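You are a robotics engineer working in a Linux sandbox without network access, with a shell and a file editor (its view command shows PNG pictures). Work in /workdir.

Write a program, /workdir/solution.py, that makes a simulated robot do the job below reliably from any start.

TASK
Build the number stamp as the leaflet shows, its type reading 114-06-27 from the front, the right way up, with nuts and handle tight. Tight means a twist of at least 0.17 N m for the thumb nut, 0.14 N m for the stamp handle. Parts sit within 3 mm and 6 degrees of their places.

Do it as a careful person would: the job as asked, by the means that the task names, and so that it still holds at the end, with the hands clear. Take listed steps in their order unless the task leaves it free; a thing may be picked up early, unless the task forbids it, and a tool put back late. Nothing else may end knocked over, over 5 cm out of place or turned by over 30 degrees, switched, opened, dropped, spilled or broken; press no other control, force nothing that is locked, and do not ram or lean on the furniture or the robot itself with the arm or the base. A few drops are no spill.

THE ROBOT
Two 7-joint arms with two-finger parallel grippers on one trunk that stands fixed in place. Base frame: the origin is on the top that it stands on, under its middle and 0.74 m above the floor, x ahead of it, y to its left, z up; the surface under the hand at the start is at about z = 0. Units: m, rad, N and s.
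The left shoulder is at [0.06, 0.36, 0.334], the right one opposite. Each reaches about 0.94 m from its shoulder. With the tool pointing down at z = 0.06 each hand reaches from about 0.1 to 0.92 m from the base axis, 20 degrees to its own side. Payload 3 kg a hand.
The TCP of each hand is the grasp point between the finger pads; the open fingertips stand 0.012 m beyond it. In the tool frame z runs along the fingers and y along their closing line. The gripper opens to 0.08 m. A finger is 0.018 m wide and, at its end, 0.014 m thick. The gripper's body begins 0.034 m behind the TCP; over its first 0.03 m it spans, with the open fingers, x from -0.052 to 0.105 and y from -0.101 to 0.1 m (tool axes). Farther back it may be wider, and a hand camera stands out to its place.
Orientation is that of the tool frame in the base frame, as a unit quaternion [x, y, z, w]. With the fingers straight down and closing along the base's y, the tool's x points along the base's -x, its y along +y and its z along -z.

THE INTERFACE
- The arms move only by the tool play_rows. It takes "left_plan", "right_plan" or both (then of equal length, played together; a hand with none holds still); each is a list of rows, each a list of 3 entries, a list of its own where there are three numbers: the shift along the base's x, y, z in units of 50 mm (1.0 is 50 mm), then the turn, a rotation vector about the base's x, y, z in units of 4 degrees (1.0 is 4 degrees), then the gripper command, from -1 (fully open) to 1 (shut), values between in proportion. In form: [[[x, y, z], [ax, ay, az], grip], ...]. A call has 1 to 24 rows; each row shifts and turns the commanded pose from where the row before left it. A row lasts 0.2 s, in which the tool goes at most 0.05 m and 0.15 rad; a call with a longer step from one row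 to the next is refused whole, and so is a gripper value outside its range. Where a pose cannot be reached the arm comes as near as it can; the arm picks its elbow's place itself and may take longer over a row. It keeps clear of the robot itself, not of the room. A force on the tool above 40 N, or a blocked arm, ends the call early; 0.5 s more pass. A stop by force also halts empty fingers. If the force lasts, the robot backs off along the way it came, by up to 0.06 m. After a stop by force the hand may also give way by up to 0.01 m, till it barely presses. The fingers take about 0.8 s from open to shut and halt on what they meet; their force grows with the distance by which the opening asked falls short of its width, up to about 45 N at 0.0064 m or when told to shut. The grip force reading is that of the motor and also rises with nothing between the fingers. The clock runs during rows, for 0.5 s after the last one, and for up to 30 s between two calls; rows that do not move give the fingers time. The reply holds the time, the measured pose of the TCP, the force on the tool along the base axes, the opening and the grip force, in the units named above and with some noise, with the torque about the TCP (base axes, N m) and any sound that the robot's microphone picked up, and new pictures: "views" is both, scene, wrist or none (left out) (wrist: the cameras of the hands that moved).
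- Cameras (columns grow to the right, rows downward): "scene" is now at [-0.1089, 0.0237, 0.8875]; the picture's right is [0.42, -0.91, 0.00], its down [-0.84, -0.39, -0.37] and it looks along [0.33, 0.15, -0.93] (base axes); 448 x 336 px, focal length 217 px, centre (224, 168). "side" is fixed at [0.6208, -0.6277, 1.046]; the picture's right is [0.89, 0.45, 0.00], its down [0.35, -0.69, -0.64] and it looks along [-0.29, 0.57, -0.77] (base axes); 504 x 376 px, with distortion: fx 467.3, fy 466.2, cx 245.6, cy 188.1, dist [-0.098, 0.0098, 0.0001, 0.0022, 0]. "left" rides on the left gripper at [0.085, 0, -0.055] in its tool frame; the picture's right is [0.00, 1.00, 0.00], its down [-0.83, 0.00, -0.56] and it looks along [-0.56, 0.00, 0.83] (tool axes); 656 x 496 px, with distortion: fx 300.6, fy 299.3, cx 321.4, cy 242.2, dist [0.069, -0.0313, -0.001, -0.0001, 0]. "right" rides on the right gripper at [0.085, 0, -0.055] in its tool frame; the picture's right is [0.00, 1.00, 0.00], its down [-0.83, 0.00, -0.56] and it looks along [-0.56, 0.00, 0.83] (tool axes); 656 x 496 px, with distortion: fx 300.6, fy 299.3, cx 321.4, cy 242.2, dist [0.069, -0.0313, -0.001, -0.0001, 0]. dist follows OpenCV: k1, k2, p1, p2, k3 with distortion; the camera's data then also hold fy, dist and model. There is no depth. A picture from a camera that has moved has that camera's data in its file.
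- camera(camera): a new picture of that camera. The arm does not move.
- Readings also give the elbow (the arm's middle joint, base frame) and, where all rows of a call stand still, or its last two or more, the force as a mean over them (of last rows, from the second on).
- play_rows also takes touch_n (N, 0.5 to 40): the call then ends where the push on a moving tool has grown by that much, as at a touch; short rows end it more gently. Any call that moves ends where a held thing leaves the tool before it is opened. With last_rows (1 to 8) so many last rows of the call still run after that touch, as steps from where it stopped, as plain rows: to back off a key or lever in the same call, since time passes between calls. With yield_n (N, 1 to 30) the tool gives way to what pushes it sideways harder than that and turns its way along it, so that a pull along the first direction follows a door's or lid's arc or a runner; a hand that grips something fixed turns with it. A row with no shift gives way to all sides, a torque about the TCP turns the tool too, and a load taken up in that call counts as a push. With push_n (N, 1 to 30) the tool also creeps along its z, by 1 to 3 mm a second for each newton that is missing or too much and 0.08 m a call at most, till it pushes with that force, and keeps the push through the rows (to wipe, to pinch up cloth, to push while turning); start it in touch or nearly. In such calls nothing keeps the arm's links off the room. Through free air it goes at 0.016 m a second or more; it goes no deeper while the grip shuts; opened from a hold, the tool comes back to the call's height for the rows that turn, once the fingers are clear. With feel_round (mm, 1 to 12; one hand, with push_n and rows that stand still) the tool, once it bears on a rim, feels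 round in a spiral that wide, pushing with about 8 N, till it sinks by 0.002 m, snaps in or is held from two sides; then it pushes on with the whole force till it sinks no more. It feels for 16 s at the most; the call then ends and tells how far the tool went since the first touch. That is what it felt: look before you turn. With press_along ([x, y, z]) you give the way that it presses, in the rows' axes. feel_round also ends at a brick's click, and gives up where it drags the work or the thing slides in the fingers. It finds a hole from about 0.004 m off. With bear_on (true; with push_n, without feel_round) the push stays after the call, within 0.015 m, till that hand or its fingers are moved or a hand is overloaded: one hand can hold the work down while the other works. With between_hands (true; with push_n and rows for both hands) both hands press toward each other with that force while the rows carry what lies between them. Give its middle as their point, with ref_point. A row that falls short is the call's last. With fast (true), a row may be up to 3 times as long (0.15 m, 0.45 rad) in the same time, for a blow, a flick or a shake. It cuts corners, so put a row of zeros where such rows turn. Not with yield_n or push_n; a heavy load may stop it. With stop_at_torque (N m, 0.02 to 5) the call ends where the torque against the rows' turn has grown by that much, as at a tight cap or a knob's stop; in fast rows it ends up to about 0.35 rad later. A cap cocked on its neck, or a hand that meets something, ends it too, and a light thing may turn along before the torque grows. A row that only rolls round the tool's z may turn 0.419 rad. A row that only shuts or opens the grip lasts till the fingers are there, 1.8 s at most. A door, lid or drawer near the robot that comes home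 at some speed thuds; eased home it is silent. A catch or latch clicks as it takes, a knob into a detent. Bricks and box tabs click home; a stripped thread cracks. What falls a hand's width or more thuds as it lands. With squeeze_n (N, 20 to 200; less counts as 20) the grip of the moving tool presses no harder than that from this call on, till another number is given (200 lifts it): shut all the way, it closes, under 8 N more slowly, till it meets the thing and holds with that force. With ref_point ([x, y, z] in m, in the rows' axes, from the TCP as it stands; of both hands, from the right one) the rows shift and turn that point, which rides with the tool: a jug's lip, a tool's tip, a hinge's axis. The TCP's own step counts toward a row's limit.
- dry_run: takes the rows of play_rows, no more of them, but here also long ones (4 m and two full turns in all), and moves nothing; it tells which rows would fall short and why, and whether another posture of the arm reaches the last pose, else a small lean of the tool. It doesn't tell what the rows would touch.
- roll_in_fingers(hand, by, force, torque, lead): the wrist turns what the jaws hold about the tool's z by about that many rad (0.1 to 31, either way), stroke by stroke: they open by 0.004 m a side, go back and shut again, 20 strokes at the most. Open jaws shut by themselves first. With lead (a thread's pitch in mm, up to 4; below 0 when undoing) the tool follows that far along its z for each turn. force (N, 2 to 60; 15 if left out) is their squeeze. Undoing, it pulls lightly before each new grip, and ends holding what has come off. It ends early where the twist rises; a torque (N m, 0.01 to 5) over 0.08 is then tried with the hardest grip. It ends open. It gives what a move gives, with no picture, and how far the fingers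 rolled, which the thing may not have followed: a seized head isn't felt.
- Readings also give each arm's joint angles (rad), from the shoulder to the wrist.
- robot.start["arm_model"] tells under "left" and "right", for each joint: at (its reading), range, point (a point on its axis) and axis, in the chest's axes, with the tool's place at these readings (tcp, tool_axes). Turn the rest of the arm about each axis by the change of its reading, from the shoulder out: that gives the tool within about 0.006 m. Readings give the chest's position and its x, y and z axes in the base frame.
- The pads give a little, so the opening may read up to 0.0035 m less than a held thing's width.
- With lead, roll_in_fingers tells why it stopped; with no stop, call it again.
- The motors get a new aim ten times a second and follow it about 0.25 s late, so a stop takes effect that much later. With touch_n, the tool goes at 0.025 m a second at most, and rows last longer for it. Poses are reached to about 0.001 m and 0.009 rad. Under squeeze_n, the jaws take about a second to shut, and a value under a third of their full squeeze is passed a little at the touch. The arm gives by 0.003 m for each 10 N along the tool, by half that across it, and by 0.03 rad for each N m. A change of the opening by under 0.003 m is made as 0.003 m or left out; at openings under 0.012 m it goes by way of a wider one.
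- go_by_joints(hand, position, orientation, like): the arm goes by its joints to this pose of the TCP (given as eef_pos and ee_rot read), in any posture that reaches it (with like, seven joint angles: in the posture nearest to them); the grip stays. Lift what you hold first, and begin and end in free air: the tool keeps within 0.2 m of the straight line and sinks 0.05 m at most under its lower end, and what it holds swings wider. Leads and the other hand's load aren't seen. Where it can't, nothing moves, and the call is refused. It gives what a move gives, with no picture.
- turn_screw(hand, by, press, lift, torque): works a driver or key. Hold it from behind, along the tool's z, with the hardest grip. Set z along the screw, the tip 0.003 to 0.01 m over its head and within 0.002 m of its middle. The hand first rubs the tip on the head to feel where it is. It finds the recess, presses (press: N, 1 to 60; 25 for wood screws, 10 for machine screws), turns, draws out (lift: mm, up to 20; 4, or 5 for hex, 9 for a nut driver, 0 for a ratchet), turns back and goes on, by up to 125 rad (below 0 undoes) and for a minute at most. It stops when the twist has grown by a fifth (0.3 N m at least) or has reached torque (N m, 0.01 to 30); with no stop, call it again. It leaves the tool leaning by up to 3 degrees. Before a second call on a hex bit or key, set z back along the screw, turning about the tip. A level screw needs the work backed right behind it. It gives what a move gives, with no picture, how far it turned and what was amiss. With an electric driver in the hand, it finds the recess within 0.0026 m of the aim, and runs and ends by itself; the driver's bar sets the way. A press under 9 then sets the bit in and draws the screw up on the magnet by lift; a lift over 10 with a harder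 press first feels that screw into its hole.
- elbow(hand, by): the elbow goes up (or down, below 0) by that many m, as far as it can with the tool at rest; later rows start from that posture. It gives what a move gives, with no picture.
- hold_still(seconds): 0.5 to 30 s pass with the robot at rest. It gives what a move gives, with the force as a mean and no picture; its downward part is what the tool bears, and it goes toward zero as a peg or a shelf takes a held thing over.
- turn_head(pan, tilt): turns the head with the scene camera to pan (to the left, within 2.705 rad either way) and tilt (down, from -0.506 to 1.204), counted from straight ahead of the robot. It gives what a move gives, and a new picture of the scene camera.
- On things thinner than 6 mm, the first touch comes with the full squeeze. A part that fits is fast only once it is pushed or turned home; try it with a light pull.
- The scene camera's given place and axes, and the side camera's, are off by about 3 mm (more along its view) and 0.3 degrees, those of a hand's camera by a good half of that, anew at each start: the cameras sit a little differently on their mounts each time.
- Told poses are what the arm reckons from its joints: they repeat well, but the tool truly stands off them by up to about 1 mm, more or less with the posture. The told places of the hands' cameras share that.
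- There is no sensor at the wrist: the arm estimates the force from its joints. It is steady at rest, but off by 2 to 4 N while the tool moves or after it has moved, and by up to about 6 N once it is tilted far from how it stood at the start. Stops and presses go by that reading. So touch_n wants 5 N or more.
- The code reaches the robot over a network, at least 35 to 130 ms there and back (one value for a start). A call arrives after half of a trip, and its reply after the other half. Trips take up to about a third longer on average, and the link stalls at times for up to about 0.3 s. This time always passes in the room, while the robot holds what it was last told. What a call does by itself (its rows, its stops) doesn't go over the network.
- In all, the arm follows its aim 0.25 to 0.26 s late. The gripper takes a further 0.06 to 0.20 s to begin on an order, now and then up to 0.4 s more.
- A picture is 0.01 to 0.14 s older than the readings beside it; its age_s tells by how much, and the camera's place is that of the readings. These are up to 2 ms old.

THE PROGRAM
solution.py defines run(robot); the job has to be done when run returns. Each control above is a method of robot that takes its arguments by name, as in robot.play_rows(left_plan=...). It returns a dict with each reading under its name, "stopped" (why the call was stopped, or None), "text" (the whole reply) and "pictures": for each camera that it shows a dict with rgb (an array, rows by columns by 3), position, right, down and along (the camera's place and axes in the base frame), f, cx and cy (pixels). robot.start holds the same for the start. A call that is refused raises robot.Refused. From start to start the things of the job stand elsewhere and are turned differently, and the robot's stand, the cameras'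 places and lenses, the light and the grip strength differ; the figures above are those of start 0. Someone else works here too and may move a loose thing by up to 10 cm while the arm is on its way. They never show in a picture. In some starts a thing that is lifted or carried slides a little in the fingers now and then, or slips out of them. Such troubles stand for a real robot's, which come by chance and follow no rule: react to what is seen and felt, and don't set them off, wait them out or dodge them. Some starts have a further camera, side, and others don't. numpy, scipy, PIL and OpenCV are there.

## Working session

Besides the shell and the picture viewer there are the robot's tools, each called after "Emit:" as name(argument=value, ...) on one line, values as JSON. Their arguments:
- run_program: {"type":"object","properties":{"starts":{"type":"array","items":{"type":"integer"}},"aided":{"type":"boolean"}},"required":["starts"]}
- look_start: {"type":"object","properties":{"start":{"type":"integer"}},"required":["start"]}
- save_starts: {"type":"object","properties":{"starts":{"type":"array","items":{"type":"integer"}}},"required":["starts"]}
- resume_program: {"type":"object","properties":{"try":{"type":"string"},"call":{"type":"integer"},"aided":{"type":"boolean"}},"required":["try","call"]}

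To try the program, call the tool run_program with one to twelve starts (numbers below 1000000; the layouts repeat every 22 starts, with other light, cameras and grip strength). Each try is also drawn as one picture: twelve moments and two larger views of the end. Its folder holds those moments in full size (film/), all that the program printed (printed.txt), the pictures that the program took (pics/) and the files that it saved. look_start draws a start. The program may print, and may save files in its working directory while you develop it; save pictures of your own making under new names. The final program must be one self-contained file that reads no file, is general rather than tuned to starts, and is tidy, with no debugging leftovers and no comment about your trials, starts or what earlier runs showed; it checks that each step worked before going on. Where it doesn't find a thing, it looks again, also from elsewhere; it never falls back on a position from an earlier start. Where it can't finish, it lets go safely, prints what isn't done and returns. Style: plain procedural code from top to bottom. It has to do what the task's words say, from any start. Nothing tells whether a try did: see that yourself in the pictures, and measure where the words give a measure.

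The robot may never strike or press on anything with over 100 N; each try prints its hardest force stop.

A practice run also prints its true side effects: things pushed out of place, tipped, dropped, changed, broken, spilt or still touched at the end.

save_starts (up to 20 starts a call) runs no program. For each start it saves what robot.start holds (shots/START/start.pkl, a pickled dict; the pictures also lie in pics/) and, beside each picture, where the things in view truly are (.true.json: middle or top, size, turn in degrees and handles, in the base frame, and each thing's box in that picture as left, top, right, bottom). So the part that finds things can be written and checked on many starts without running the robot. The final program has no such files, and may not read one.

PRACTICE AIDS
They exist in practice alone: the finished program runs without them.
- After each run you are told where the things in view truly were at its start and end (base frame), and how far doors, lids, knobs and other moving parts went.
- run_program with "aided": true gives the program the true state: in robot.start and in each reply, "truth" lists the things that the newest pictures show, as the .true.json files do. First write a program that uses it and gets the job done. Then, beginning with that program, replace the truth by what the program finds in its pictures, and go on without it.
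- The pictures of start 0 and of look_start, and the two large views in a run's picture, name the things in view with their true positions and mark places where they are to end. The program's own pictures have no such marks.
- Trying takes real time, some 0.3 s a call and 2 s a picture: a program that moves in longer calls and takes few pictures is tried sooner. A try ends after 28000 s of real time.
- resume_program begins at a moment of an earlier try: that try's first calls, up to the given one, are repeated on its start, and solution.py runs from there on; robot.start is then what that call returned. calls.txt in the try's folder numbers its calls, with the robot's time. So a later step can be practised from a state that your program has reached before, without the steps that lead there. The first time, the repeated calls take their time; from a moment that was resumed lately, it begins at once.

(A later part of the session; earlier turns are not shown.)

```bash
cd /workdir/dev && cat p8_hand.py p9_job.py
```

```text
# ---------------------------------------------------------------- handling parts

def shows(name, view, T, met):
    """Whether a view bears out that a part is at a fitted pose: by its edges, and by its label or colour."""
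    if is_fallen(name, T) or name == "cover":
        return met > 0.45
    if kind(name) == "type":
        return met > 0.5 and read_label([view], T)[1] > 0.55
    z, _, _, (x0, x1, y0, y1) = LOOKS[kind(name)][:4]
    x, y = np.meshgrid(np.linspace(x0, x1, 12), np.linspace(y0, y1, 6))
    colour = likeness([view], carry(T, np.stack([x, y, 0 * x + z], 2)), name).mean()
    trace("colour", name, float(colour))
    return met > 0.45 and colour > 0.08


def shift_to_fit(name, view, T, reach):
    """Fits a part that may have been shifted by up to reach and turned a little, but not lifted or tipped."""
    turn = 0 if kind(name) in SCREWED and not is_fallen(name, T) else 0.006 * reach
    return fit(name, [view], T, (reach, reach, 0, 0, 0, turn), (3, 3, 0, 0, 0, turn))


def sight(name, hand):
    """Looks at a part that is thought to be at its known place. Tells whether it is."""
    view = look(hand)
    T, met = shift_to_fit(name, view, state["places"][name], 7)
    if not shows(name, view, T, met):
        trace("not sighted", name, float(met), view["n"])
        state["misses"].append(middle_of(name, T))
        lose(name)
        return False
    if kind(name) == "type" and not is_fallen(name, T):
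        sign, _, T = read_label([view], T)
        if sign != state["signs"][name] and name in state["taken"]:
            lose(name)
            name = f"type {len(POCKETS) + len(state['signs'])}"
            state["taken"].add(name)
        state["signs"][name] = sign
    note(name, T)
    return True


def refit_held(hand, view, upright=True):
    """Corrects where the held part sits in the fingers. One that was taken upright is also tried as sunk or swung."""
    name, in_hand = state["held"][hand]
    tool, long = view["tool"], name in LONG
    pads = place(*tool[:3, 3], np.arctan2(-tool[0, 1], tool[1, 1]))
    turn, sway = 0.01 * (kind(name) not in SCREWED), 0.03 * (name == "handle")
    T, met = fit(name, [view], tool @ in_hand, (0,) * 6, (0.3 * long, 1, 1, turn, turn, turn), pads)
    if upright and met < 0.7:
        slid, slid_met = fit(name, [view], tool @ in_hand, (6 * long, 0, 7, 4 * sway, 0.2, 0), (2 * long, 1, 2, 0.01 + sway, 0.05, turn), pads)
        slid_met > met + 0.1 and trace("slid?", float(met), float(slid_met), (inv(tool) @ slid)[:3, 3] - in_hand[:3, 3], np.degrees(lean_of(slid)))
        if slid_met > met + 0.2:
            T = slid
    state["held"][hand], view["held"][name] = (name, inv(tool) @ T), T
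    held_truth(hand, view, met)


def come_over(hand, way):
    """Takes the arm to the handiest of the postures from which it can come down in a way that was planned."""
    return travel(hand, way["Q"][np.argmin(way["costs"] + detour(way["Q"], joints(hand)))])


def let_go(hand, jaws):
    name, in_hand = state["held"].pop(hand)
    note(name, tool_pose(hand) @ in_hand)
    set_jaws(hand, jaws)
    rise(hand)


def take(name, plan):
    """Picks a part up as planned. Tells whether it is in the hand, or None where the plan is not to blame."""
    hand, G, planned, sign = plan["hand"], plan["G"], state["places"][name], state["signs"].get(name)
    set_jaws(hand, plan["take"]["jaws"])
    if not travel(hand, plan["q"]):
        return False
    if not sight(name, hand):
        return False
    if name not in state["places"] or state["signs"].get(name) != sign:
        return None
    T = state["places"][name]
    shift, turn = difference(planned, T)
    if norm(shift) > 8 or norm(turn) > 0.15:
        return None
    if not in_reach(hand, rows_to(hand, as_gripped(name, T) @ G, 8)):
        trace("out of reach")
        return False
    glide(hand, place(*18 * plan["take"]["out"]) @ as_gripped(name, T) @ G, 8)
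    closer, met = shift_to_fit(name, look(hand), T, 2)
    T = as_gripped(name, closer if met > 0.45 else T)
    if glide(hand, place(*3 * plan["take"]["out"]) @ T @ G, 8, touch_n=8):
        glide(hand, T @ G, 2, touch_n=6)
    shift, turn = difference(T @ G, tool_pose(hand))
    trace("at grasp", shift, np.degrees(turn))
    if norm(shift) > 3.5 or norm(turn) > 0.06:
        return False
    set_jaws(hand, 0)
    stand(hand, 3)
    if abs(opening(hand) - plan["width"]) > 3.5:
        trace("bad grip", opening(hand))
        set_jaws(hand, plan["take"]["jaws"])
        state["misses"].append(middle_of(name, T))
        lose(name)
        return False
    turn = 0 if kind(name) in SCREWED else 0.02
    T, _ = fit(name, [look(hand)], T, (0,) * 6, (1.5, 1.5, 0, 0, 0, turn))
    in_hand = inv(tool_pose(hand)) @ T
    state["held"][hand] = name, in_hand
    state["taken"].add(name)
    del state["places"][name]
    if "path" not in plan:
        rise(hand)
    return hand in state["held"] or None


def refit_host(host, view):
    T, met = fit(host, [view], state["places"][host], (3, 3, 0, 0, 0, 0.01), (2, 2, 0.3 * (host == "frame"), 0, 0, 0.01))
    if met > 0.4:
        state["places"][host] = T
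        state["places"].update({name: T @ seat for name, seat in state["built"].items()})
    return met > 0.4


def line_up(hand, host, seat, height):
    """Looks at the held part and its host and moves it to a height over its seat. Gives the tool's pose at the seat, or None."""
    view = look(hand)
    refit_held(hand, view)
    name, in_hand = state["held"][hand]
    if name != "frame":
        refit_host(host, view)
    aim = state["places"][host] @ seat @ inv(in_hand)
    if kind(name) in SCREWED and lean_of(view["held"][name]) > 0.06:
        return None
    return aim if in_reach(hand, rows_to(hand, aim, 6)) and glide(hand, raised(aim, height), 6) else None


def insert(hand, host, seat, entry):
    """Lowers the held part onto a seat, given in its host's axes, which it enters from this height."""
    for attempt in range(4):
        for height in (entry + 7, entry + 2):
            aim = line_up(hand, host, seat, height) if hand in state["held"] else None
            if aim is None:
                trace("can't line up")
                return False
        if entry < 5 or glide(hand, raised(aim, 3), 2, touch_n=7):
            glide(hand, raised(aim, -2.5), 1, touch_n=7)
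        tell("down", hand); trace("err", difference(aim, tool_pose(hand))[0], np.degrees(difference(aim, tool_pose(hand))[1]))
        if attempt and hand in state["held"] and tool_pose(hand)[2, 3] > aim[2, 3] + 2.5:
            stand(hand, 5, push_n=6, feel_round=3, press_along=[0, 0, -1])
            tell("felt", hand); trace("err", difference(aim, tool_pose(hand))[0])
        if tool_pose(hand)[2, 3] < aim[2, 3] + 2.5:
            return hand in state["held"]
        glide(hand, raised(aim, entry + 7), 4)
    return False


def set_down(hand, plan):
    """Puts the held part on the bench: where a relay was planned, else on any bare place that the hand can get to."""
    name, in_hand = state["held"][hand]
    fallen = is_fallen(name, plan["start"])
    attitude = plan["start"] if fallen else spin(2, yaw_of(tool_pose(hand) @ in_hand))
    goals = [laid(name, spot, spin(2, turn) @ attitude) for spot in free_spots(name) for turn in (0, 0.8, -0.8, 1.6, -1.6)]
    for goal in [plan["goal"]] * ("direct" not in plan) + goals:
        way = access(name, hand, goal, plan["G"], plan["width"], (0, 3, 6, 11, 16))
        if way["cost"] < np.inf and box_gap(goal @ shape(name)["solids"], obstacles()) > 5 and come_over(hand, way):
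            refit_held(hand, look(hand), not fallen)
            aim = raised(goal, way["drop"]) @ inv(state["held"][hand][1])
            if in_reach(hand, rows_to(hand, aim, 8)):
                if glide(hand, raised(aim, 14), 8):
                    glide(hand, raised(aim, -2), 2, touch_n=6)
                if hand in state["held"]:
                    let_go(hand, way["jaws"])
                    note(name, place(*state["places"][name][:2, 3], 0, yaw_of(goal)))
                    if fallen:
                        lose(name)
        if hand not in state["held"]:
            return
    abandon(hand)


def abandon(hand):
    """Lowers the held part where it is till it touches, and lets go of it."""
    name, T = state["held"][hand][0], tool_pose(hand)
    glide(hand, raised(T, -lowest(T @ tool_solids(hand))), 5, touch_n=6)
    if hand in state["held"]:
        let_go(hand, opening(hand) + 12)
        lose(name)


def drag(hand, plan):
    """Leads the held frame along the bench as planned."""
    offset = place(*difference(plan["path"][0] @ plan["G"], tool_pose(hand))[0])
    for goal in offset @ plan["path"][1:] @ plan["G"]:
        if not (hand in state["held"] and in_reach(hand, rows_to(hand, goal, 7)) and glide(hand, goal, 7)):
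            break
    if hand in state["held"]:
        let_go(hand, plan["put"]["jaws"])
        if lean_of(plan["path"][0]) > 0.05:
            lose("frame")


def is_seated(name, hand, goal):
    """Looks whether a part sits at its goal, a type with its sign the right way up, and notes its pose."""
    view = look(hand)
    if kind(name) == "type":
        sign, match, T = read_label([view], goal, 3)
        seated = sign == state["signs"][name] and match > 0.55 and np.allclose(T, goal)
        trace("seated", name, seated, sign, float(match))
    else:
        T, met = fit(name, [view], goal, (2, 2, 0, 0, 0, 0), (2, 2, 2, 0.02, 0.02, 0.03))
        shift, turn = difference(goal, T)
        seated = shows(name, view, T, met) and np.abs(shift).max() < 2.4 and norm(turn) < 0.07
        trace("seated", name, seated, shift, np.degrees(turn), float(met))
    note(name, place(*T[:2, 3], goal[2, 3], yaw_of(T)))
    if not seated:
        lose(name)
    return seated


def plan_step(name, goals, barred, plumb):
    """A part's next move: straight to one of its goals where that is handy, else to a better place on the bench."""
    T = state["places"][name]
    if is_fallen(name, T):
        return plan_roll(T, barred) if name == "frame" else None if name == "cover" else plan_tipping(name, T, barred)
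    plan = None if name == "cover" and abs(T[2, 1]) > 0.05 else plan_move(name, T, goals, barred, 5.5, plumb=plumb)
    if plan:
        return {**plan, "direct": True}
    plans = [plan_relay(name, T, goals, barred, plumb)]
    if name == "frame" and not (plans[0] and plans[0]["cost"] < 4):
        plans.append(plan_drag(T, goals, barred))
    return min(filter(None, plans), key=lambda plan: plan["cost"], default=None)


def deliver(name, host, seats, entry, finish, plumb=False):
    """Brings a part to one of its seats on a host, by way of the bench where need be, and finishes it there."""
    barred, sign, stuck = [], state["signs"].get(name), 0
    for _ in range(24):
        if name not in state["places"] and not locate(name) or state["signs"].get(name) != sign:
            return False
        T, plan = state["places"][name], plan_step(name, [state["places"][host] @ seat for seat in seats], barred, plumb)
        if not plan:
            trace("no plan", name, T[:3].ravel())
            stuck += 1
            if stuck == 3:
                return False
            lose(name)
            barred.clear()
            continue
        hand, seat, direct = plan["hand"], inv(state["places"][host]) @ plan["goal"], "direct" in plan
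        trace("=====", name, sign, "direct" if direct else "drag" if "path" in plan else "relay %.0f->%.0f" % (np.degrees(lean_of(T)), np.degrees(lean_of(plan["goal"]))), hand, plan["cost"], plan["G"][:3].ravel(), plan["take"]["jaws"], plan["put"]["jaws"], T[:3, 3])
        if direct and name in LONG and come_over(hand, plan["put"]):
            refit_host(host, look(hand))
        taken = take(name, plan)
        if taken is False:
            barred.append((hand, as_gripped(name, T) @ plan["G"]))
        elif taken and "path" in plan:
            drag(hand, plan)
        elif taken and direct:
            fitted = come_over(hand, plan["put"]) and insert(hand, host, seat, entry)
            if fitted and finish(name, plan, state["places"][host] @ seat):
                if host == "frame":
                    state["built"][name] = seat
                    note(name, state["places"][host] @ seat)
                return True
            if hand in state["held"] or fitted and plumb:
                barred.append((hand, plan["goal"] @ plan["G"]))
        rise(hand)
        if hand in state["held"]:
            set_down(hand, plan)
    return False


def leave(name, plan, goal):
    let_go(plan["hand"], plan["put"]["jaws"])
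    return is_seated(name, plan["hand"], goal)


# ---------------------------------------------------------------- the job

TEXT = "114-06-27"
TWIST = {"nut": 0.2, "handle": 0.17}  # N m, a little over the 0.17 and 0.14 that count as tight
THREAD = 5.5  # how far a nut or the handle goes down its stud, at 1 mm a turn


def roll(hand, way):
    """Rolls the upright tool about its axis as far as the wrist has room, clockwise for way 1. Gives the angle."""
    Q = joints(hand) + np.outer(way * MIRROR[hand] * 0.4 * np.arange(1, 12), np.eye(7)[6])
    inside = np.where(way * MIRROR[hand] > 0, JOINT_MAX[6] - Q[:, 6], Q[:, 6] - JOINT_MIN[6]) > 0.3
    count = np.cumprod(inside & (arm_room(hand, Q, obstacles(), joints(OTHER[hand])) > -8)).sum()
    rows = [[[0, 0, 0], list(way * tool_pose(hand)[:3, 2] * np.degrees(0.4) / 4), state["grip"][hand]]] * count
    while rows and not in_reach(hand, rows):
        rows = rows[:-2]
    return 0.4 * len(rows) if rows and not call("play_rows", **{hand + "_plan": rows})["stopped"] else 0.0


def regrip(hand, point, width):
    """Centres the open, upright jaws on a point and shuts them. Tells whether they meet a thing of this width."""
    glide(hand, place(*point, yaw_of(tool_pose(hand) @ DOWN)) @ DOWN, 4, touch_n=12)
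    set_jaws(hand, 0)
    return abs(opening(hand) - width) < 3.5


def run_down(name, plan, home, angle):
    """Turns a gripped part by strokes till the jaws slip on it. Tells whether the wrist then feels it tight."""
    hand, turned = plan["hand"], 0.0
    for strokes in range(60):
        turned += roll(hand, 1)
        if turned < 0.7 * (strokes - 1):
            trace("no roll room")
            return False
        set_jaws(hand, plan["width"] + 8)
        roll(hand, -1)
        if not regrip(hand, carry(home, [0, 0, plan["G"][2, 3] + max(0.5, THREAD - 1 - turned / 6)]), plan["width"]):
            return False
        if turned > angle:
            break
    stopped = call("roll_in_fingers", hand=hand, by=3, torque=TWIST[kind(name)], lead=1.0)["stopped"]
    st("checked %s" % stopped, hand, name, home)
    return "torque asked for" in (stopped or "")


def screw_home(name, plan, goal):
    """Screws a part that is held on its stud down. Tells whether it is tight and lies on what it clamps."""
    hand, home, angle = plan["hand"], raised(goal, -THREAD), 48
    del state["held"][hand]
    note(name, home)
    st("contact", hand, name, home)
    roll(hand, -1)
    for _ in range(4):
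        tight = run_down(name, plan, home, angle)
        set_jaws(hand, plan["put"]["jaws"])
        rise(hand)
        view = look(hand)
        T, met = fit(name, [view], raised(home, 3), (0, 0, 5, 0, 0, 0), (0.5, 0.5, 2, 0, 0, 0))
        gap = T[2, 3] - home[2, 3]
        trace("screwed", name, tight, float(gap), float(met), shows(name, view, T, met))
        if tight and gap < 2.5:
            return True
        if not regrip(hand, carry(home, [0, 0, plan["G"][2, 3] + 2]), plan["width"]):
            break
        angle = 8 + 7 * max(gap, 0)
    set_jaws(hand, plan["put"]["jaws"])
    lose(name)
    return False


def fill(slot):
    """Puts one of the loose type that bear the right sign into a slot of the frame. Tells whether it did."""
    names = [name for name, sign in state["signs"].items() if sign == TEXT[slot] and name not in state["built"]]
    names.sort(key=lambda name: name not in state["places"])
    return any(deliver(name, "frame", [place(PITCH * (slot - 4), 0, -2)], 17, leave) for name in names)


def set_type():
    """Fills the slots from the left, and comes back to those that stay empty. Gives the ones that still are."""
    empty = range(len(TEXT))
    for again in range(3):
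        if again and empty:
            read_rack(close_views(state["places"]["rack"][:3, 3]))
        empty = [slot for slot in empty if not fill(slot)]
    return empty


def round_seats(x, z):
    return [place(x, 0, z, yaw) for yaw in np.radians(ROUND)]


def build():
    """Does the leaflet's steps in their order. Gives what is left undone, or None."""
    clear_the_way()
    missing = survey()
    checkpoint("survey")
    if missing:
        return f"nothing is built, as the {missing} can't be found"
    if not deliver("frame", "jig", [place(z=17)], 7, leave):
        return "the frame is not in the jig, and nothing is built on it"
    checkpoint("frame")
    empty = set_type()
    if empty:
        return f"the type {' '.join(TEXT[slot] for slot in empty)}, the cover, the nuts and the handle are not fitted"
    checkpoint("type")
    if not deliver("cover", "frame", [place(z=34), place(z=34, yaw=np.pi)], 13, leave):
        return "the cover, the nuts and the handle are not fitted"
    checkpoint("cover")
    for name, x in (("nut 1", -STUD), ("nut 2", STUD)):
        if not deliver(name, "frame", round_seats(x, 45), 3, screw_home, plumb=True):
            return "the nuts are not both tight, and the handle is not fitted"
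    checkpoint("nuts")
    if not deliver("handle", "frame", round_seats(0, 47.5), 3, screw_home, plumb=True):
        return "the handle is not tight"
    return None


def run(robot):
    state.update(robot=robot, reading=robot.start, places={}, missing={}, misses=[], held={}, signs={}, built={},
                 taken=set(), calibrated=set(), grip=dict.fromkeys(OTHER, -1.0), parked=dict.fromkeys(OTHER),
                 mount=dict.fromkeys(OTHER, np.eye(4)))
    begin(robot)
    try:
        undone = build()
    except robot.Refused as why:
        undone = f"the stamp is unfinished, as the robot refused a move: {why}"
    trace("RESULT", undone)
    print(f"Not done: {undone}." if undone else f"The stamp is built and reads {TEXT}.")
    for hand in list(state["held"]):
        abandon(hand)
    for hand in OTHER:
        if not state["parked"][hand]:
            park(hand)
```

```bash
cd /workdir/dev && cat p1_base.py p2_motion.py dbg.py final.py mk.sh
```

```text
"""Builds the number stamp: frame into the jig, nine type, cover, two thumb nuts, handle.

Lengths are in mm and angles in rad. A pose is a 4 x 4 matrix; a box is the matrix that maps the
cube from -1 to 1 onto it. A part's x runs along its length and its -y points to its front.
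"""
import functools
import itertools

import cv2
import numpy as np
from numpy.linalg import inv, norm
from scipy.interpolate import CubicSpline
from scipy.sparse.csgraph import dijkstra
from scipy.spatial.transform import Rotation

state = {}


# ---------------------------------------------------------------- geometry

def spin(axis, angles):
    c, s = np.cos(angles), np.sin(angles)
    i, j = (axis + 1) % 3, (axis + 2) % 3
    M = np.zeros(np.shape(angles) + (4, 4)) + np.eye(4)
    M[..., i, i] = M[..., j, j] = c
    M[..., j, i], M[..., i, j] = s, -s
    return M


def place(x=0.0, y=0.0, z=0.0, yaw=0.0):
    T = spin(2, yaw)
    T[:3, 3] = x, y, z
    return T


def nudge(step):
    """The pose made of a shift and a rotation vector, or such poses for many steps."""
    T = spin(2, 0 * step[..., 0])
    T[..., :3, 3] = step[..., :3]
    T[..., :3, :3] = Rotation.from_rotvec(step[..., 3:].reshape(-1, 3)).as_matrix().reshape(T[..., :3, :3].shape)
    return T


def difference(start, goal):
    """The shift and the rotation vector, in base axes, that lead from one pose to another."""
    turn = Rotation.from_matrix(goal[:3, :3] @ start[:3, :3].T).as_rotvec()
    return goal[:3, 3] - start[:3, 3], turn


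def carry(T, points):
    return np.asarray(points, float) @ T[:3, :3].T + T[:3, 3]


def yaw_of(T):
    return np.arctan2(T[1, 0], T[0, 0])


def lean_of(T):
    return np.arccos(np.clip(T[2, 2], -1, 1))


def raised(T, height):
    return place(z=height) @ T


def boxes(*spans):
    """Boxes from spans given as x0, x1, y0, y1, z0, z1."""
    ends = np.array(spans, float).reshape(-1, 3, 2)
    M = np.zeros((len(ends), 4, 4)) + np.eye(4)
    M[:, :3, 3] = ends.mean(2)
    M[:, [0, 1, 2], [0, 1, 2]] = np.abs(np.diff(ends)[..., 0]) / 2
    return M


def corners(solids):
    cube = np.array(list(itertools.product((-1, 1), (-1, 1), (-1, 1), (1,))), float)
    return (cube @ np.swapaxes(solids, -1, -2))[..., :3]


def lowest(solids):
    return (solids[..., 2, 3] - np.abs(solids[..., 2, :3]).sum(-1)).min(-1)


def point_gap(points, solids):
    """Each point's distance from the nearest box."""
    gap = np.full(points.shape[:-1], np.inf)
    for solid in solids:
        half = norm(solid[:3, :3], axis=0)
        outside = np.maximum(np.abs((points - solid[:3, 3]) @ (solid[:3, :3] / half)) - half, 0)
        gap = np.minimum(gap, norm(outside, axis=-1))
    return gap


def box_gap(moving, solids, enough=30.0):
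    """For each set of moving boxes, its least separation from the fixed boxes, up to enough."""
    flat = moving.reshape(-1, 4, 4)
    gap = np.full(len(flat), enough)
    reach = norm(flat[:, :3, :3], axis=(1, 2))
    for solid in solids:
        near = point_gap(flat[:, :3, 3], [solid]) < reach + enough
        A = np.swapaxes(flat[near, :3, :3], 1, 2)
        B = np.broadcast_to(solid[:3, :3].T, A.shape)
        axes = np.concatenate([A, B, np.cross(A[:, :, None], B[:, None] + 1e-6).reshape(-1, 9, 3)], 1)
        axes = axes / (norm(axes, axis=2, keepdims=True) + 1e-12)
        apart = np.abs(axes @ (flat[near, :3, 3] - solid[:3, 3])[..., None])[..., 0]
        apart -= np.abs(axes @ np.swapaxes(np.concatenate([A, B], 1), 1, 2)).sum(2)
        gap[near] = np.minimum(gap[near], apart.max(1))
    return gap.reshape(moving.shape[:-2]).min(-1)


# ---------------------------------------------------------------- the arms

OTHER = {"left": "right", "right": "left"}
MIRROR = {"left": -1.0, "right": 1.0}
JOINT_MIN = np.array([-2.862, -1.728, -2.862, 0.105, -2.862, -0.576, -3.648])
JOINT_MAX = np.array([2.862, 1.728, 2.862, 3.037, 2.862, 3.124, 2.077])
PARKED = np.array([0.0, -0.9, 0.0, 1.9, 0.0, 1.7, -0.3])
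UPPER_ARM, ELBOW, FOREARM, WRIST, TOOL = 316.0, 82.5, 384.0, 88.0, 207.0
FINGERTIP = 12.0
DOWN = spin(1, np.pi)
BALLS = np.array([  # link, x, y, z, radius
    (0, 0, -75, 0, 56), (0, 0, -25, -40, 60), (0, 0, 0, -110, 60), (0, 0, 0, -170, 60),
    (1, 0, 30, 0, 56), (1, 0, 80, 0, 56), (1, 0, 20, 60, 60), (1, 0, 0, 120, 60), (1, 0, 0, 170, 60),
    (2, 0, 0, -80, 60), (2, 80, 45, 0, 62), (3, 0, -45, 0, 62), (3, -80, 0, 80, 60),
    (4, 0, 0, -220, 60), (4, 0, 50, -180, 45), (4, 0, 80, -130, 35), (4, 0, 90, -80, 35),
    (4, 0, 30, 0, 55), (4, 0, 82, 0, 50), (5, 0, -9, 0, 50), (5, -85, 0, -35, 47), (5, -85, 0, 5, 47),
    (6, 0, 0, -137, 47), (6, 0, 0, -75, 45), (6, 0, 65, -105, 36), (6, 0, -65, -105, 36),
    (6, 0, 75, -60, 30), (6, 0, -75, -60, 30), (6, 82, 0, -60, 30), (6, 0, 38, -10, 22), (6, 0, -38, -10, 22)])
LINK, RADIUS = BALLS[:, 0], BALLS[:, 4]
MAST = np.array([(0, 0, 35, 55), (0, 0, 95, 45), (-60, 0, 110, 35), (25, 0, 110, 32)]
                + [(20 - 0.21 * z, 0, z, 24) for z in range(150, 900, 40)])


def shoulder(hand):
    return np.array([60.0, -360.0 * MIRROR[hand], 334.0])


def link_poses(hand, Q):
    """The poses of the seven links for each row of joint angles; the last one is the tool's."""
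    Q = np.atleast_2d(Q)
    steps = [shoulder(hand), (0, 0, 0), (0, 0, UPPER_ARM), (ELBOW, 0, 0), (-ELBOW, 0, FOREARM), (0, 0, 0),
             (-WRIST, 0, TOOL)]
    T, chain = np.eye(4), []
    for k, step in enumerate(steps):
        T = T @ place(*step) @ (spin(1, Q[:, k]) if k % 2 else spin(2, MIRROR[hand] * Q[:, k]))
        chain.append(T)
    return np.stack(chain, 1)


def postures(hand, T):
    """All joint angles that put the tool at a pose, sampled over the last joint's range."""
    s = MIRROR[hand]
    q7 = np.linspace(JOINT_MIN[6], JOINT_MAX[6], 160)
    wrist = T @ spin(2, -s * q7) @ place(WRIST, 0, -TOOL)
    reach = np.einsum("nji,nj->ni", wrist[:, :3, :3], wrist[:, :3, 3] - shoulder(hand))
    upper, fore = np.hypot(UPPER_ARM, ELBOW), np.hypot(FOREARM, ELBOW)
    with np.errstate(invalid="ignore"):
        q4 = np.arccos(((reach ** 2).sum(1) - upper ** 2 - fore ** 2) / (2 * upper * fore))
        q4 += np.arctan2(ELBOW, UPPER_ARM) + np.arctan2(ELBOW, FOREARM)
        seen = spin(1, -q4)[:, :3, :3] @ [ELBOW, 0, UPPER_ARM] + [-ELBOW, 0, FOREARM]
        spread = np.arccos(seen[:, 2] / np.hypot(reach[:, 0], reach[:, 2]))
    found = []
    for bend, flip in itertools.product((1, -1), (1, -1)):
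        q6 = (bend * spread - np.arctan2(reach[:, 0], reach[:, 2]) + 1.5) % (2 * np.pi) - 1.5
        w = np.einsum("nij,nj->ni", spin(1, q6)[:, :3, :3], reach) * np.sign(seen[:, :1])
        q5 = np.arctan2(-w[:, 1], w[:, 0])
        R = wrist @ spin(1, -q6) @ spin(2, -q5) @ spin(1, -q4)
        q1 = np.arctan2(flip * R[:, 1, 2], flip * R[:, 0, 2])
        q2 = flip * np.arccos(np.clip(R[:, 2, 2], -1, 1))
        q3 = np.arctan2(flip * R[:, 2, 1], -flip * R[:, 2, 0])
        found.append(np.stack([s * q1, q2, s * q3, q4, s * q5, q6, q7], 1))
    Q = np.concatenate(found)
    return Q[np.all((Q > JOINT_MIN + 0.02) & (Q < JOINT_MAX - 0.02), axis=1)]


def ball_centres(links):
    own = links[:, LINK]
    return np.einsum("nkij,kj->nki", own[..., :3, :3], BALLS[:, 1:4]) + own[..., :3, 3]


def foot_balls(hand):
    x, y, _ = shoulder(hand)
    return np.array([(x, y, 50, 80), (x - 90, y, 50, 75)])


def arm_balls(hand, q):
    return np.vstack([np.c_[ball_centres(link_poses(hand, q))[0], RADIUS], foot_balls(hand)])


def ball_gap(centres, radii, others):
    gaps = norm(centres[:, :, None] - others[..., None, :, :3], axis=3) - radii[:, None] - others[..., None, :, 3]
    return gaps.min((1, 2))


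def arm_room(hand, Q, solids, other_q=PARKED):
    """By how much each posture exceeds the distances to keep from the robot, the bench and the boxes."""
    centres = ball_centres(link_poses(hand, Q))
    outer, inner, arm = LINK >= 4, LINK <= 1, (LINK >= 2) & (BALLS[:, 3] < -100) | (LINK >= 2) & (LINK <= 5)
    own = np.concatenate([centres[:, inner], np.broadcast_to(RADIUS[inner, None], (len(centres), inner.sum(), 1))], 2)
    return np.min([
        ball_gap(centres[:, ~inner], RADIUS[~inner], arm_balls(OTHER[hand], other_q)) - 42,
        ball_gap(centres[:, ~inner], RADIUS[~inner], MAST) - 20,
        ball_gap(centres[:, outer], RADIUS[outer], own) - 44,
        ball_gap(centres[:, outer], RADIUS[outer], foot_balls(hand)) - 15,
        (np.minimum(point_gap(centres[:, arm], solids), centres[:, arm, 2]) - RADIUS[arm]).min(1) - 15], axis=0)


def finger_boxes(opening, stroke=0.0, margin=0.0):
    """The room that the fingers take from an opening on to one that is wider by the stroke."""
    return boxes(*[(-width - margin, width + margin, s * opening / 2, s * ((opening + stroke) / 2 + thickness + margin), z0, z1)
                   for s in (1, -1)
                   for width, thickness, z0, z1 in ((9, 15, -7, FINGERTIP), (10.5, 22, -17, -7), (12, 28, -34, -17))])


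BODY = boxes((-26, 26, -102, 102, -130, -34), (-53, 45, -45, 45, -130, -43), (45, 107, -22, 22, -95, -46))


# ---------------------------------------------------------------- moving

LOOSE_TOP = 50.0  # whatever lies on the bench is lower than this
ROOM = boxes((670, 900, -1200, 1200, -100, 1200), (-300, 900, 800, 1200, 0, 290), (-300, 900, -1200, -800, 0, 290))
UNSEEN_LEAFLET = boxes((360, 720, -700, 700, 0, 272))


def call(name, **arguments):
    """Calls the robot and keeps its reply. A part that has left the fingers is noted as missing there."""
    reading = state["reading"] = getattr(state["robot"], name)(**arguments)
    for hand, (part, in_hand) in list(state["held"].items()):
        if opening(hand) < 2 or "held thing" in (reading["stopped"] or ""):
            trace("LOST", part, opening(hand), tool_pose(hand)[:3, 3])
            state["missing"][part] = tool_pose(hand) @ in_hand
            del state["held"][hand]
    return reading


def tool_pose(hand):
    T = place(*1000 * np.array(state["reading"][hand + "_eef_pos"]))
    T[:3, :3] = Rotation.from_quat(state["reading"][hand + "_ee_rot"]).as_matrix()
    return T


def joints(hand):
    return np.array(state["reading"][hand + "_joint angles"], float)


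def opening(hand):
    return 1000 * state["reading"][hand + "_opening"]


def rows_to(hand, goal, pace):
    shift, turn = difference(tool_pose(hand), goal)
    count = int(max(1, np.ceil(norm(shift) / pace), np.ceil(norm(turn) / 0.12)))
    return [[list(shift / count / 50), list(np.degrees(turn) / count / 4), state["grip"][hand]]] * count


def glide(hand, goal, pace=20.0, **options):
    """Moves the tool straight to a pose, by pace mm a row. Tells whether nothing stopped it."""
    rows = rows_to(hand, goal, pace)
    for first in range(0, len(rows), 24):
        if call("play_rows", **{hand + "_plan": rows[first:first + 24]}, **options)["stopped"]:
            return False
    return True


def in_reach(hand, rows):
    return "fall short" not in state["robot"].dry_run(**{hand + "_plan": rows[:24]})["text"]


def stand(hand, count, **options):
    return call("play_rows", **{hand + "_plan": [[[0, 0, 0], [0, 0, 0], state["grip"][hand]]] * count}, **options)


def set_jaws(hand, width, **options):
    state["grip"][hand] = float(np.clip(1 - width / 40, -1, 1))
    stand(hand, 2, **options)


def obstacles(*left_out):
    solids = [ROOM] if "leaflet" in state["places"] else [ROOM, UNSEEN_LEAFLET]
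    solids += [T @ shape(name)["solids"] for name, T in state["places"].items() if name not in left_out]
    return np.concatenate(solids)


def tool_solids(hand):
    solids = [BODY, finger_boxes(opening(hand))]
    if hand in state["held"]:
        name, in_hand = state["held"][hand]
        solids.append(in_hand @ shape(name)["solids"])
    return np.concatenate(solids)


def roomy_postures(hand, T, solids):
    """The postures at a pose that keep their distances, and what each costs."""
    Q = postures(hand, T)
    elbow = link_poses(hand, Q)[:, 3]
    cramped = np.maximum(0.45 - np.minimum(Q - JOINT_MIN, JOINT_MAX - Q), 0)
    cost = (np.abs(elbow[:, 2, 1]) + 5 * (cramped ** 2).sum(1) + 0.1 * np.abs(Q[:, 2])
            + 0.5 * np.maximum(np.abs(Q[:, 4]) - 1.6, 0) + (650 - elbow[:, 2, 3]) / 400)
    order = np.argsort(cost)[:90:2]
    Q, cost = Q[order], cost[order]
    room = arm_room(hand, Q, solids) if len(Q) else cost
    return Q[room > -8], (cost + 0.03 * np.maximum(25 - room, 0) + 0.15 * np.maximum(6 - room, 0))[room > -8]


def postures_along(hand, poses, solids):
    """The roomy postures at the first pose from which the arm can go on through the others, with their costs."""
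    Q, cost = roomy_postures(hand, poses[0], solids)
    if len(Q) and len(poses) > 1:
        onward, onward_cost = postures_along(hand, poses[1:], solids)
        apart = np.abs(Q[:, None] - onward).max(2)
        cost = (cost + np.where(apart < 0.7, onward_cost + apart, np.inf).min(1, initial=np.inf)) / 2
    return Q[cost < np.inf], cost[cost < np.inf]


def detour(Q, q):
    """What it costs to go from one posture to another."""
    return ((Q - q) ** 2) @ [0.06, 0.06, 0.06, 0.06, 0.1, 0.1, 0.01]


def clearances(hand, Q, solids):
    """For each posture, what is spare over the bench, beside the boxes, from the robot, for the arm and in a long part's tilt."""
    tools, carried = link_poses(hand, Q)[:, 6], tool_solids(hand)
    moving = tools[:, None] @ carried
    robot = np.vstack([MAST, arm_balls(OTHER[hand], joints(OTHER[hand])), arm_balls(hand, PARKED)[[2, 3, -2, -1]]])
    robot_seen = np.einsum("nij,kj->nki", inv(tools)[:, :3], np.c_[robot[:, :3], np.ones(len(robot))])
    name, in_hand = state["held"].get(hand, (None, np.eye(4)))
    return np.array([lowest(moving) - LOOSE_TOP - 8, box_gap(moving, solids) - 15,
                     (point_gap(robot_seen, carried) - robot[:, 3]).min(1) - 15,
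                     arm_room(hand, Q, solids, joints(OTHER[hand])),
                     ((tools @ in_hand)[:, 2, 2] - 0.93) * 200 * (name in ("frame", "cover"))])


def leg_is_free(hand, q0, q1, solids):
    """Whether the straight way through joint space keeps as clear of everything as its ends do."""
    Q = np.linspace(q0, q1, 4 + int(np.abs(q1 - q0).max() / 0.04))
    points = link_poses(hand, Q)[:, 6, :3, 3]
    if norm(points - np.linspace(points[0], points[-1], len(Q)), axis=1).max() > 170:
        return False
    if points[:, 2].min() < min(points[0, 2], points[-1, 2]) - 35:
        return False
    return all(room.min() >= min(0, room[0] - 3, room[-1] - 3) for room in clearances(hand, Q, solids))


def waypoints(hand, start, goal, solids):
    """Postures through which a route might lead: above its ends, in the open and scattered between."""
    found = [[swing, -0.3, 0, 2.25, 0, 1.19, start[6] + share * (goal[6] - start[6])]
             for swing, share in itertools.product((-0.5, 0.2, 0.8), (0, 0.5, 1))]
    for q in (start, goal):
        T = link_poses(hand, q)[0, 6]
        for shift in ((0, 0, 40), (0, 0, 100), (0, 0, 180), (60, 0, 60), (80, 0, 150), (-60, 0, 150)):
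            Q = postures(hand, place(*shift) @ T)
            found += list(Q[np.argsort(norm(Q - q, axis=1))[:1]])
    T = link_poses(hand, start)[0, 6]
    shift, turn = difference(T, link_poses(hand, goal)[0, 6])
    for share, way_round in itertools.product((0.25, 0.5, 0.75), (turn, turn - 2 * np.pi * turn / (norm(turn) + 1e-9))):
        Q = postures(hand, place(*T[:3, 3] + share * shift) @ nudge(np.r_[0, 0, 20, share * way_round]) @ place(*-T[:3, 3]) @ T)
        found += list(Q[np.argsort(norm(Q - start - share * (goal - start), axis=1))[:1]])
    chance = np.random.default_rng(0)
    scattered = start + chance.uniform(0, 1, (400, 1)) * (goal - start) + chance.normal(0, 0.3, (400, 7))
    scattered = np.clip(scattered, JOINT_MIN + 0.1, JOINT_MAX - 0.1)
    Q = np.vstack([found, scattered[link_poses(hand, scattered)[:, 6, 2, 3] > 130]])
    return Q[clearances(hand, Q, solids).min(0) > -4][:70]


def free_route(hand, goal, barred):
    """The shortest chain of free legs to a posture, leaving out the legs that are barred, or None."""
    start, solids = joints(hand), obstacles()
    if not barred and leg_is_free(hand, start, goal, solids):
        return [goal]
    nodes = np.vstack([start, goal, waypoints(hand, start, goal, solids)])
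    heights = link_poses(hand, nodes)[:, 6, 2, 3] / 1000
    lengths = np.abs(nodes[:, None] - nodes).max(2) + 0.5 + heights + heights[:, None]
    for a, b in barred:
        lengths[np.ix_(norm(nodes - a, axis=1) < 0.15, norm(nodes - b, axis=1) < 0.15)] = np.inf
    free = set()
    for _ in range(400):
        before, route = dijkstra(lengths, indices=0, return_predecessors=True)[1], [1]
        if before[1] < 0:
            break
        while route[0]:
            route.insert(0, before[route[0]])
        for leg in zip(route, route[1:]):
            if leg not in free and not leg_is_free(hand, *nodes[list(leg)], solids):
                lengths[leg] = np.inf
                break
            free.add(leg)
        else:
            return nodes[route[1:]]
    return None


def swing(hand, q):
    """Goes one leg by the joints. What the robot refuses is gone in halves, and a short rest by rows."""
    T = link_poses(hand, q)[0, 6]
    try:
        return not call("go_by_joints", hand=hand, position=list(T[:3, 3] / 1000), like=list(q),
                        orientation=list(Rotation.from_matrix(T[:3, :3]).as_quat()))["stopped"]
    except state["robot"].Refused:
        trace("refused", hand, joints(hand).round(2), q.round(2), tool_pose(hand)[:3, 3].round(), T[:3, 3].round())
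        if np.abs(q - joints(hand)).max() > 0.5:
            return swing(hand, (joints(hand) + q) / 2) and swing(hand, q)
    return in_reach(hand, rows_to(hand, T, 20)) and glide(hand, T) and np.abs(q - joints(hand)).max() < 0.5


def travel(hand, goal):
    """Takes the arm to these joint angles round all that is known. Tells whether it got there."""
    if goal is not PARKED and state["parked"][OTHER[hand]] is False:
        park(OTHER[hand])
    state["parked"][hand] = False
    barred = []
    for _ in range(3):
        route = free_route(hand, goal, barred)
        if route is None:
            trace("no route", hand, joints(hand).round(2), goal.round(2))
            return False
        for q in route:
            if not swing(hand, q):
                barred.append((joints(hand), q))
                break
        else:
            return True
        if state["reading"]["stopped"]:
            break
    return False


def go_to(hand, T):
    Q, cost = roomy_postures(hand, T, obstacles())
    if not len(Q) or box_gap(T @ tool_solids(hand), obstacles()) < 15:
        return False
    return travel(hand, Q[np.argmin(cost + detour(Q, joints(hand)) / 2)])


def rise(hand, height=LOOSE_TOP + 14):
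    """Lifts the tool straight up till it and what it holds are above this height and clear of all else."""
    T = tool_pose(hand)
    lifts = np.arange(0.0, 130, 5)
    moving = np.array([raised(T, lift) for lift in lifts])[:, None] @ tool_solids(hand)
    clear = (lowest(moving) >= height) & (box_gap(moving, obstacles()) >= 12)
    if not clear[0]:
        glide(hand, raised(T, lifts[clear.argmax()] if clear.any() else 80), 15.0)


def park(hand):
    rise(hand)
    state["parked"][hand] = travel(hand, PARKED)


import pickle, time, os
np.set_printoptions(precision=2, suppress=True, linewidth=250)
def trace(*a):
    open('trace.txt', 'a').write('[%d %.0f] ' % (state.get('calls', 0), state['reading']['clock']) + ' '.join(str(round(x, 2) if isinstance(x, float) else x) for x in a) + '\n')
class Counted:
    def __init__(s, r): s.r = r; s.Refused = r.Refused; s.start = r.start
    def __getattr__(s, n):
        def f(**k):
            out = getattr(s.r, n)(**k)
            state['calls'] = state.get('calls', 0) + 1
            if out.get('truth'): state['truth'] = out['truth']
            if out.get('stopped'): trace('STOP', n, out['stopped'])
            return out
        return f
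_look = look
def look(hand):
    v = _look(hand); state['n'] = state.get('n', 0) + 1; v['n'] = state['n']
    pickle.dump(({**v, 'image': np.clip(v['image'] + .5, 0, 255).astype(np.uint8), 'truth': state.get('truth')}, dict(state['places'])), open('v%03d.pkl' % state['n'], 'wb'))
    return v
_fit = fit
def fit(name, views, T, *a, **k):
    U, met = _fit(name, views, T, *a, **k)
    if state.get('logfits'):
        d = difference(T, U); trace('  fit', name, [v.get('n') for v in views], 'at', U[:3, 3], 'moved', d[0], np.degrees(d[1]), 'met', float(met))
        pickle.dump((name, [v.get('n') for v in views], U), open('fits.pkl', 'ab'))
    return U, met
def checkpoint(tag):
    trace('CHECKPOINT', tag); pickle.dump({k: v for k, v in state.items() if k not in ('robot', 'reading')}, open(f'state_{tag}.pkl', 'wb'))
def begin(robot, file=None):
    state.update(robot=Counted(robot), reading=robot.start, places={}, held={}, missing={}, signs={}, calibrated=set(), grip={h: -1.0 for h in OTHER}, parked={h: None for h in OTHER}, mount={h: np.eye(4) for h in OTHER})
    state['taken'] = set(); state['built'] = {}; state['misses'] = []
    if file: state.update(pickle.load(open(file, 'rb')))
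def force(hand): return np.array(state['reading'][hand + '_contact_force'])
def tell(tag, hand):
    r = state['reading']; trace(tag, tool_pose(hand)[:3, 3], 'F', force(hand), 'M', r[hand + '_moment'], 'open', opening(hand), 'grip', r[hand + '_grasp_force'], '|', ' / '.join(l for l in r['text'].split('\n') if not l.startswith(('left_', 'right_', 'chest', 'head', 'clock', 'truth')))[:420])

MIDDLE = {'type': (0, 0, 18), 'nut': (0, 0, 7.5), 'handle': (0, 0, 18), 'cover': (0, 0, 7.5), 'frame': (0, -7, 23)}
def truth_of(name, T):
    c = carry(T, MIDDLE[kind(name)]); ts = [t for t in state.get('truth') or [] if kind(name) in t['name']]
    return min(ts, key=lambda t: norm(np.array(t['centre']) * 1000 - c), default=None), c
def held_truth(hand, view, met):
    name, in_hand = state['held'][hand]; T = view['tool'] @ in_hand; t, c = truth_of(name, T)
    if t:
        e = (np.array(t['centre']) * 1000 - c) @ view['tool'][:3, :3]
        if np.abs(e).max() > 1.3 or t['tilt'] > 2 or met < 0.45 or state.get('verbose'): trace('HELD', view.get('n'), name, 'true-believed', e.round(1), 'true in tool', carry(inv(view['tool']), np.array(t['centre']) * 1000).round(1), 'tilt', t['tilt'], 'believed', round(np.degrees(lean_of(T)), 1), 'met', float(met))
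def st(tag, hand, name, goal):
    t, c = truth_of(name, goal); r = state['reading']; t = t or dict(centre='', yaw='', tilt='')
    trace(tag, (tool_pose(hand)[:3, 3] - goal[:3, 3]).round(1), 'lean %.1f' % np.degrees(lean_of(tool_pose(hand) @ DOWN)), 'Fz', force(hand)[2], 'Mz', r[hand + '_moment'][2], 'op %.1f' % opening(hand), 'g', r[hand + '_grasp_force'], '|', t['centre'], t['yaw'], t['tilt'], [l for l in r['text'].split('\n') if 'sound' in l or 'short' in l or 'reach' in l or 'heard' in l])
def true_near(name, T):
    t, c = truth_of(name, T)
    return t and ((np.array(t['centre']) * 1000).round(), t['tilt'])
_travel, _rise = travel, rise
def let_slip(hand):
    """practice only: opens the fingers on the way, to try the recovery"""
    name, in_hand = state['held'][hand]; rng = state['rng']; g = 1 - (opening(hand) + 8) / 40; v = list(rng.normal(0, 0.15, 2)) + [0.1]
    w = list(rng.normal(0, 0.5, 3)); state['slips'].remove(name if name in state['slips'] else kind(name)); state['held'].pop(hand)
    state['missing'][name] = tool_pose(hand) @ in_hand; trace('LOST (let slip)', name, state['missing'][name][:3, 3])
    call('play_rows', **{hand + '_plan': [[v, w, 1]] * 2 + [[v, w, g]] * 3}); state['grip'][hand] = g; stand(hand, 6)
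def travel(hand, goal):
    if hand in state['held'] and (state['held'][hand][0] in state.get('slips', ()) or kind(state['held'][hand][0]) in state.get('slips', ())) and state['rng'].uniform() < state.get('p', 0.7):
        route = free_route(hand, goal, []); u = state['rng'].uniform(-0.3, 1.2)
        if route is not None:
            if u > 1: _travel(hand, goal)
            elif u > 0: swing(hand, joints(hand) + u * (route[0] - joints(hand)))
            if hand in state['held']: let_slip(hand)
            return False
    return _travel(hand, goal)
"""Builds the plain program from the dev files: drops the debugging lines."""
import re, subprocess, sys
files='p1_base p2_motion p3_vision p4_parts p5_find p5b_hunt p6_plan p7_do p8_hand p9_job'.split()
src=''.join(open(f'/workdir/dev/{f}.py').read() for f in files)
drop=re.compile(r'\s*(trace|tell|st|checkpoint|held_truth|begin)\(|.* and trace\(')
out='\n'.join(l for l in src.split('\n') if not drop.match(l))
out=out.replace('state["mount"][hand], met = camera_mount(views)','state["mount"][hand], _ = camera_mount(views)')
compile(out,'s','exec')
open('/workdir/solution.py','w').write(out)
subprocess.run(['python','/workdir/dev/chk.py','u'])
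cd /workdir/dev; cat p1_base.py p2_motion.py p3_vision.py p4_parts.py p5_find.py p5b_hunt.py p6_plan.py p7_do.py p8_hand.py "$@" > ../solution.py; python chk.py
```

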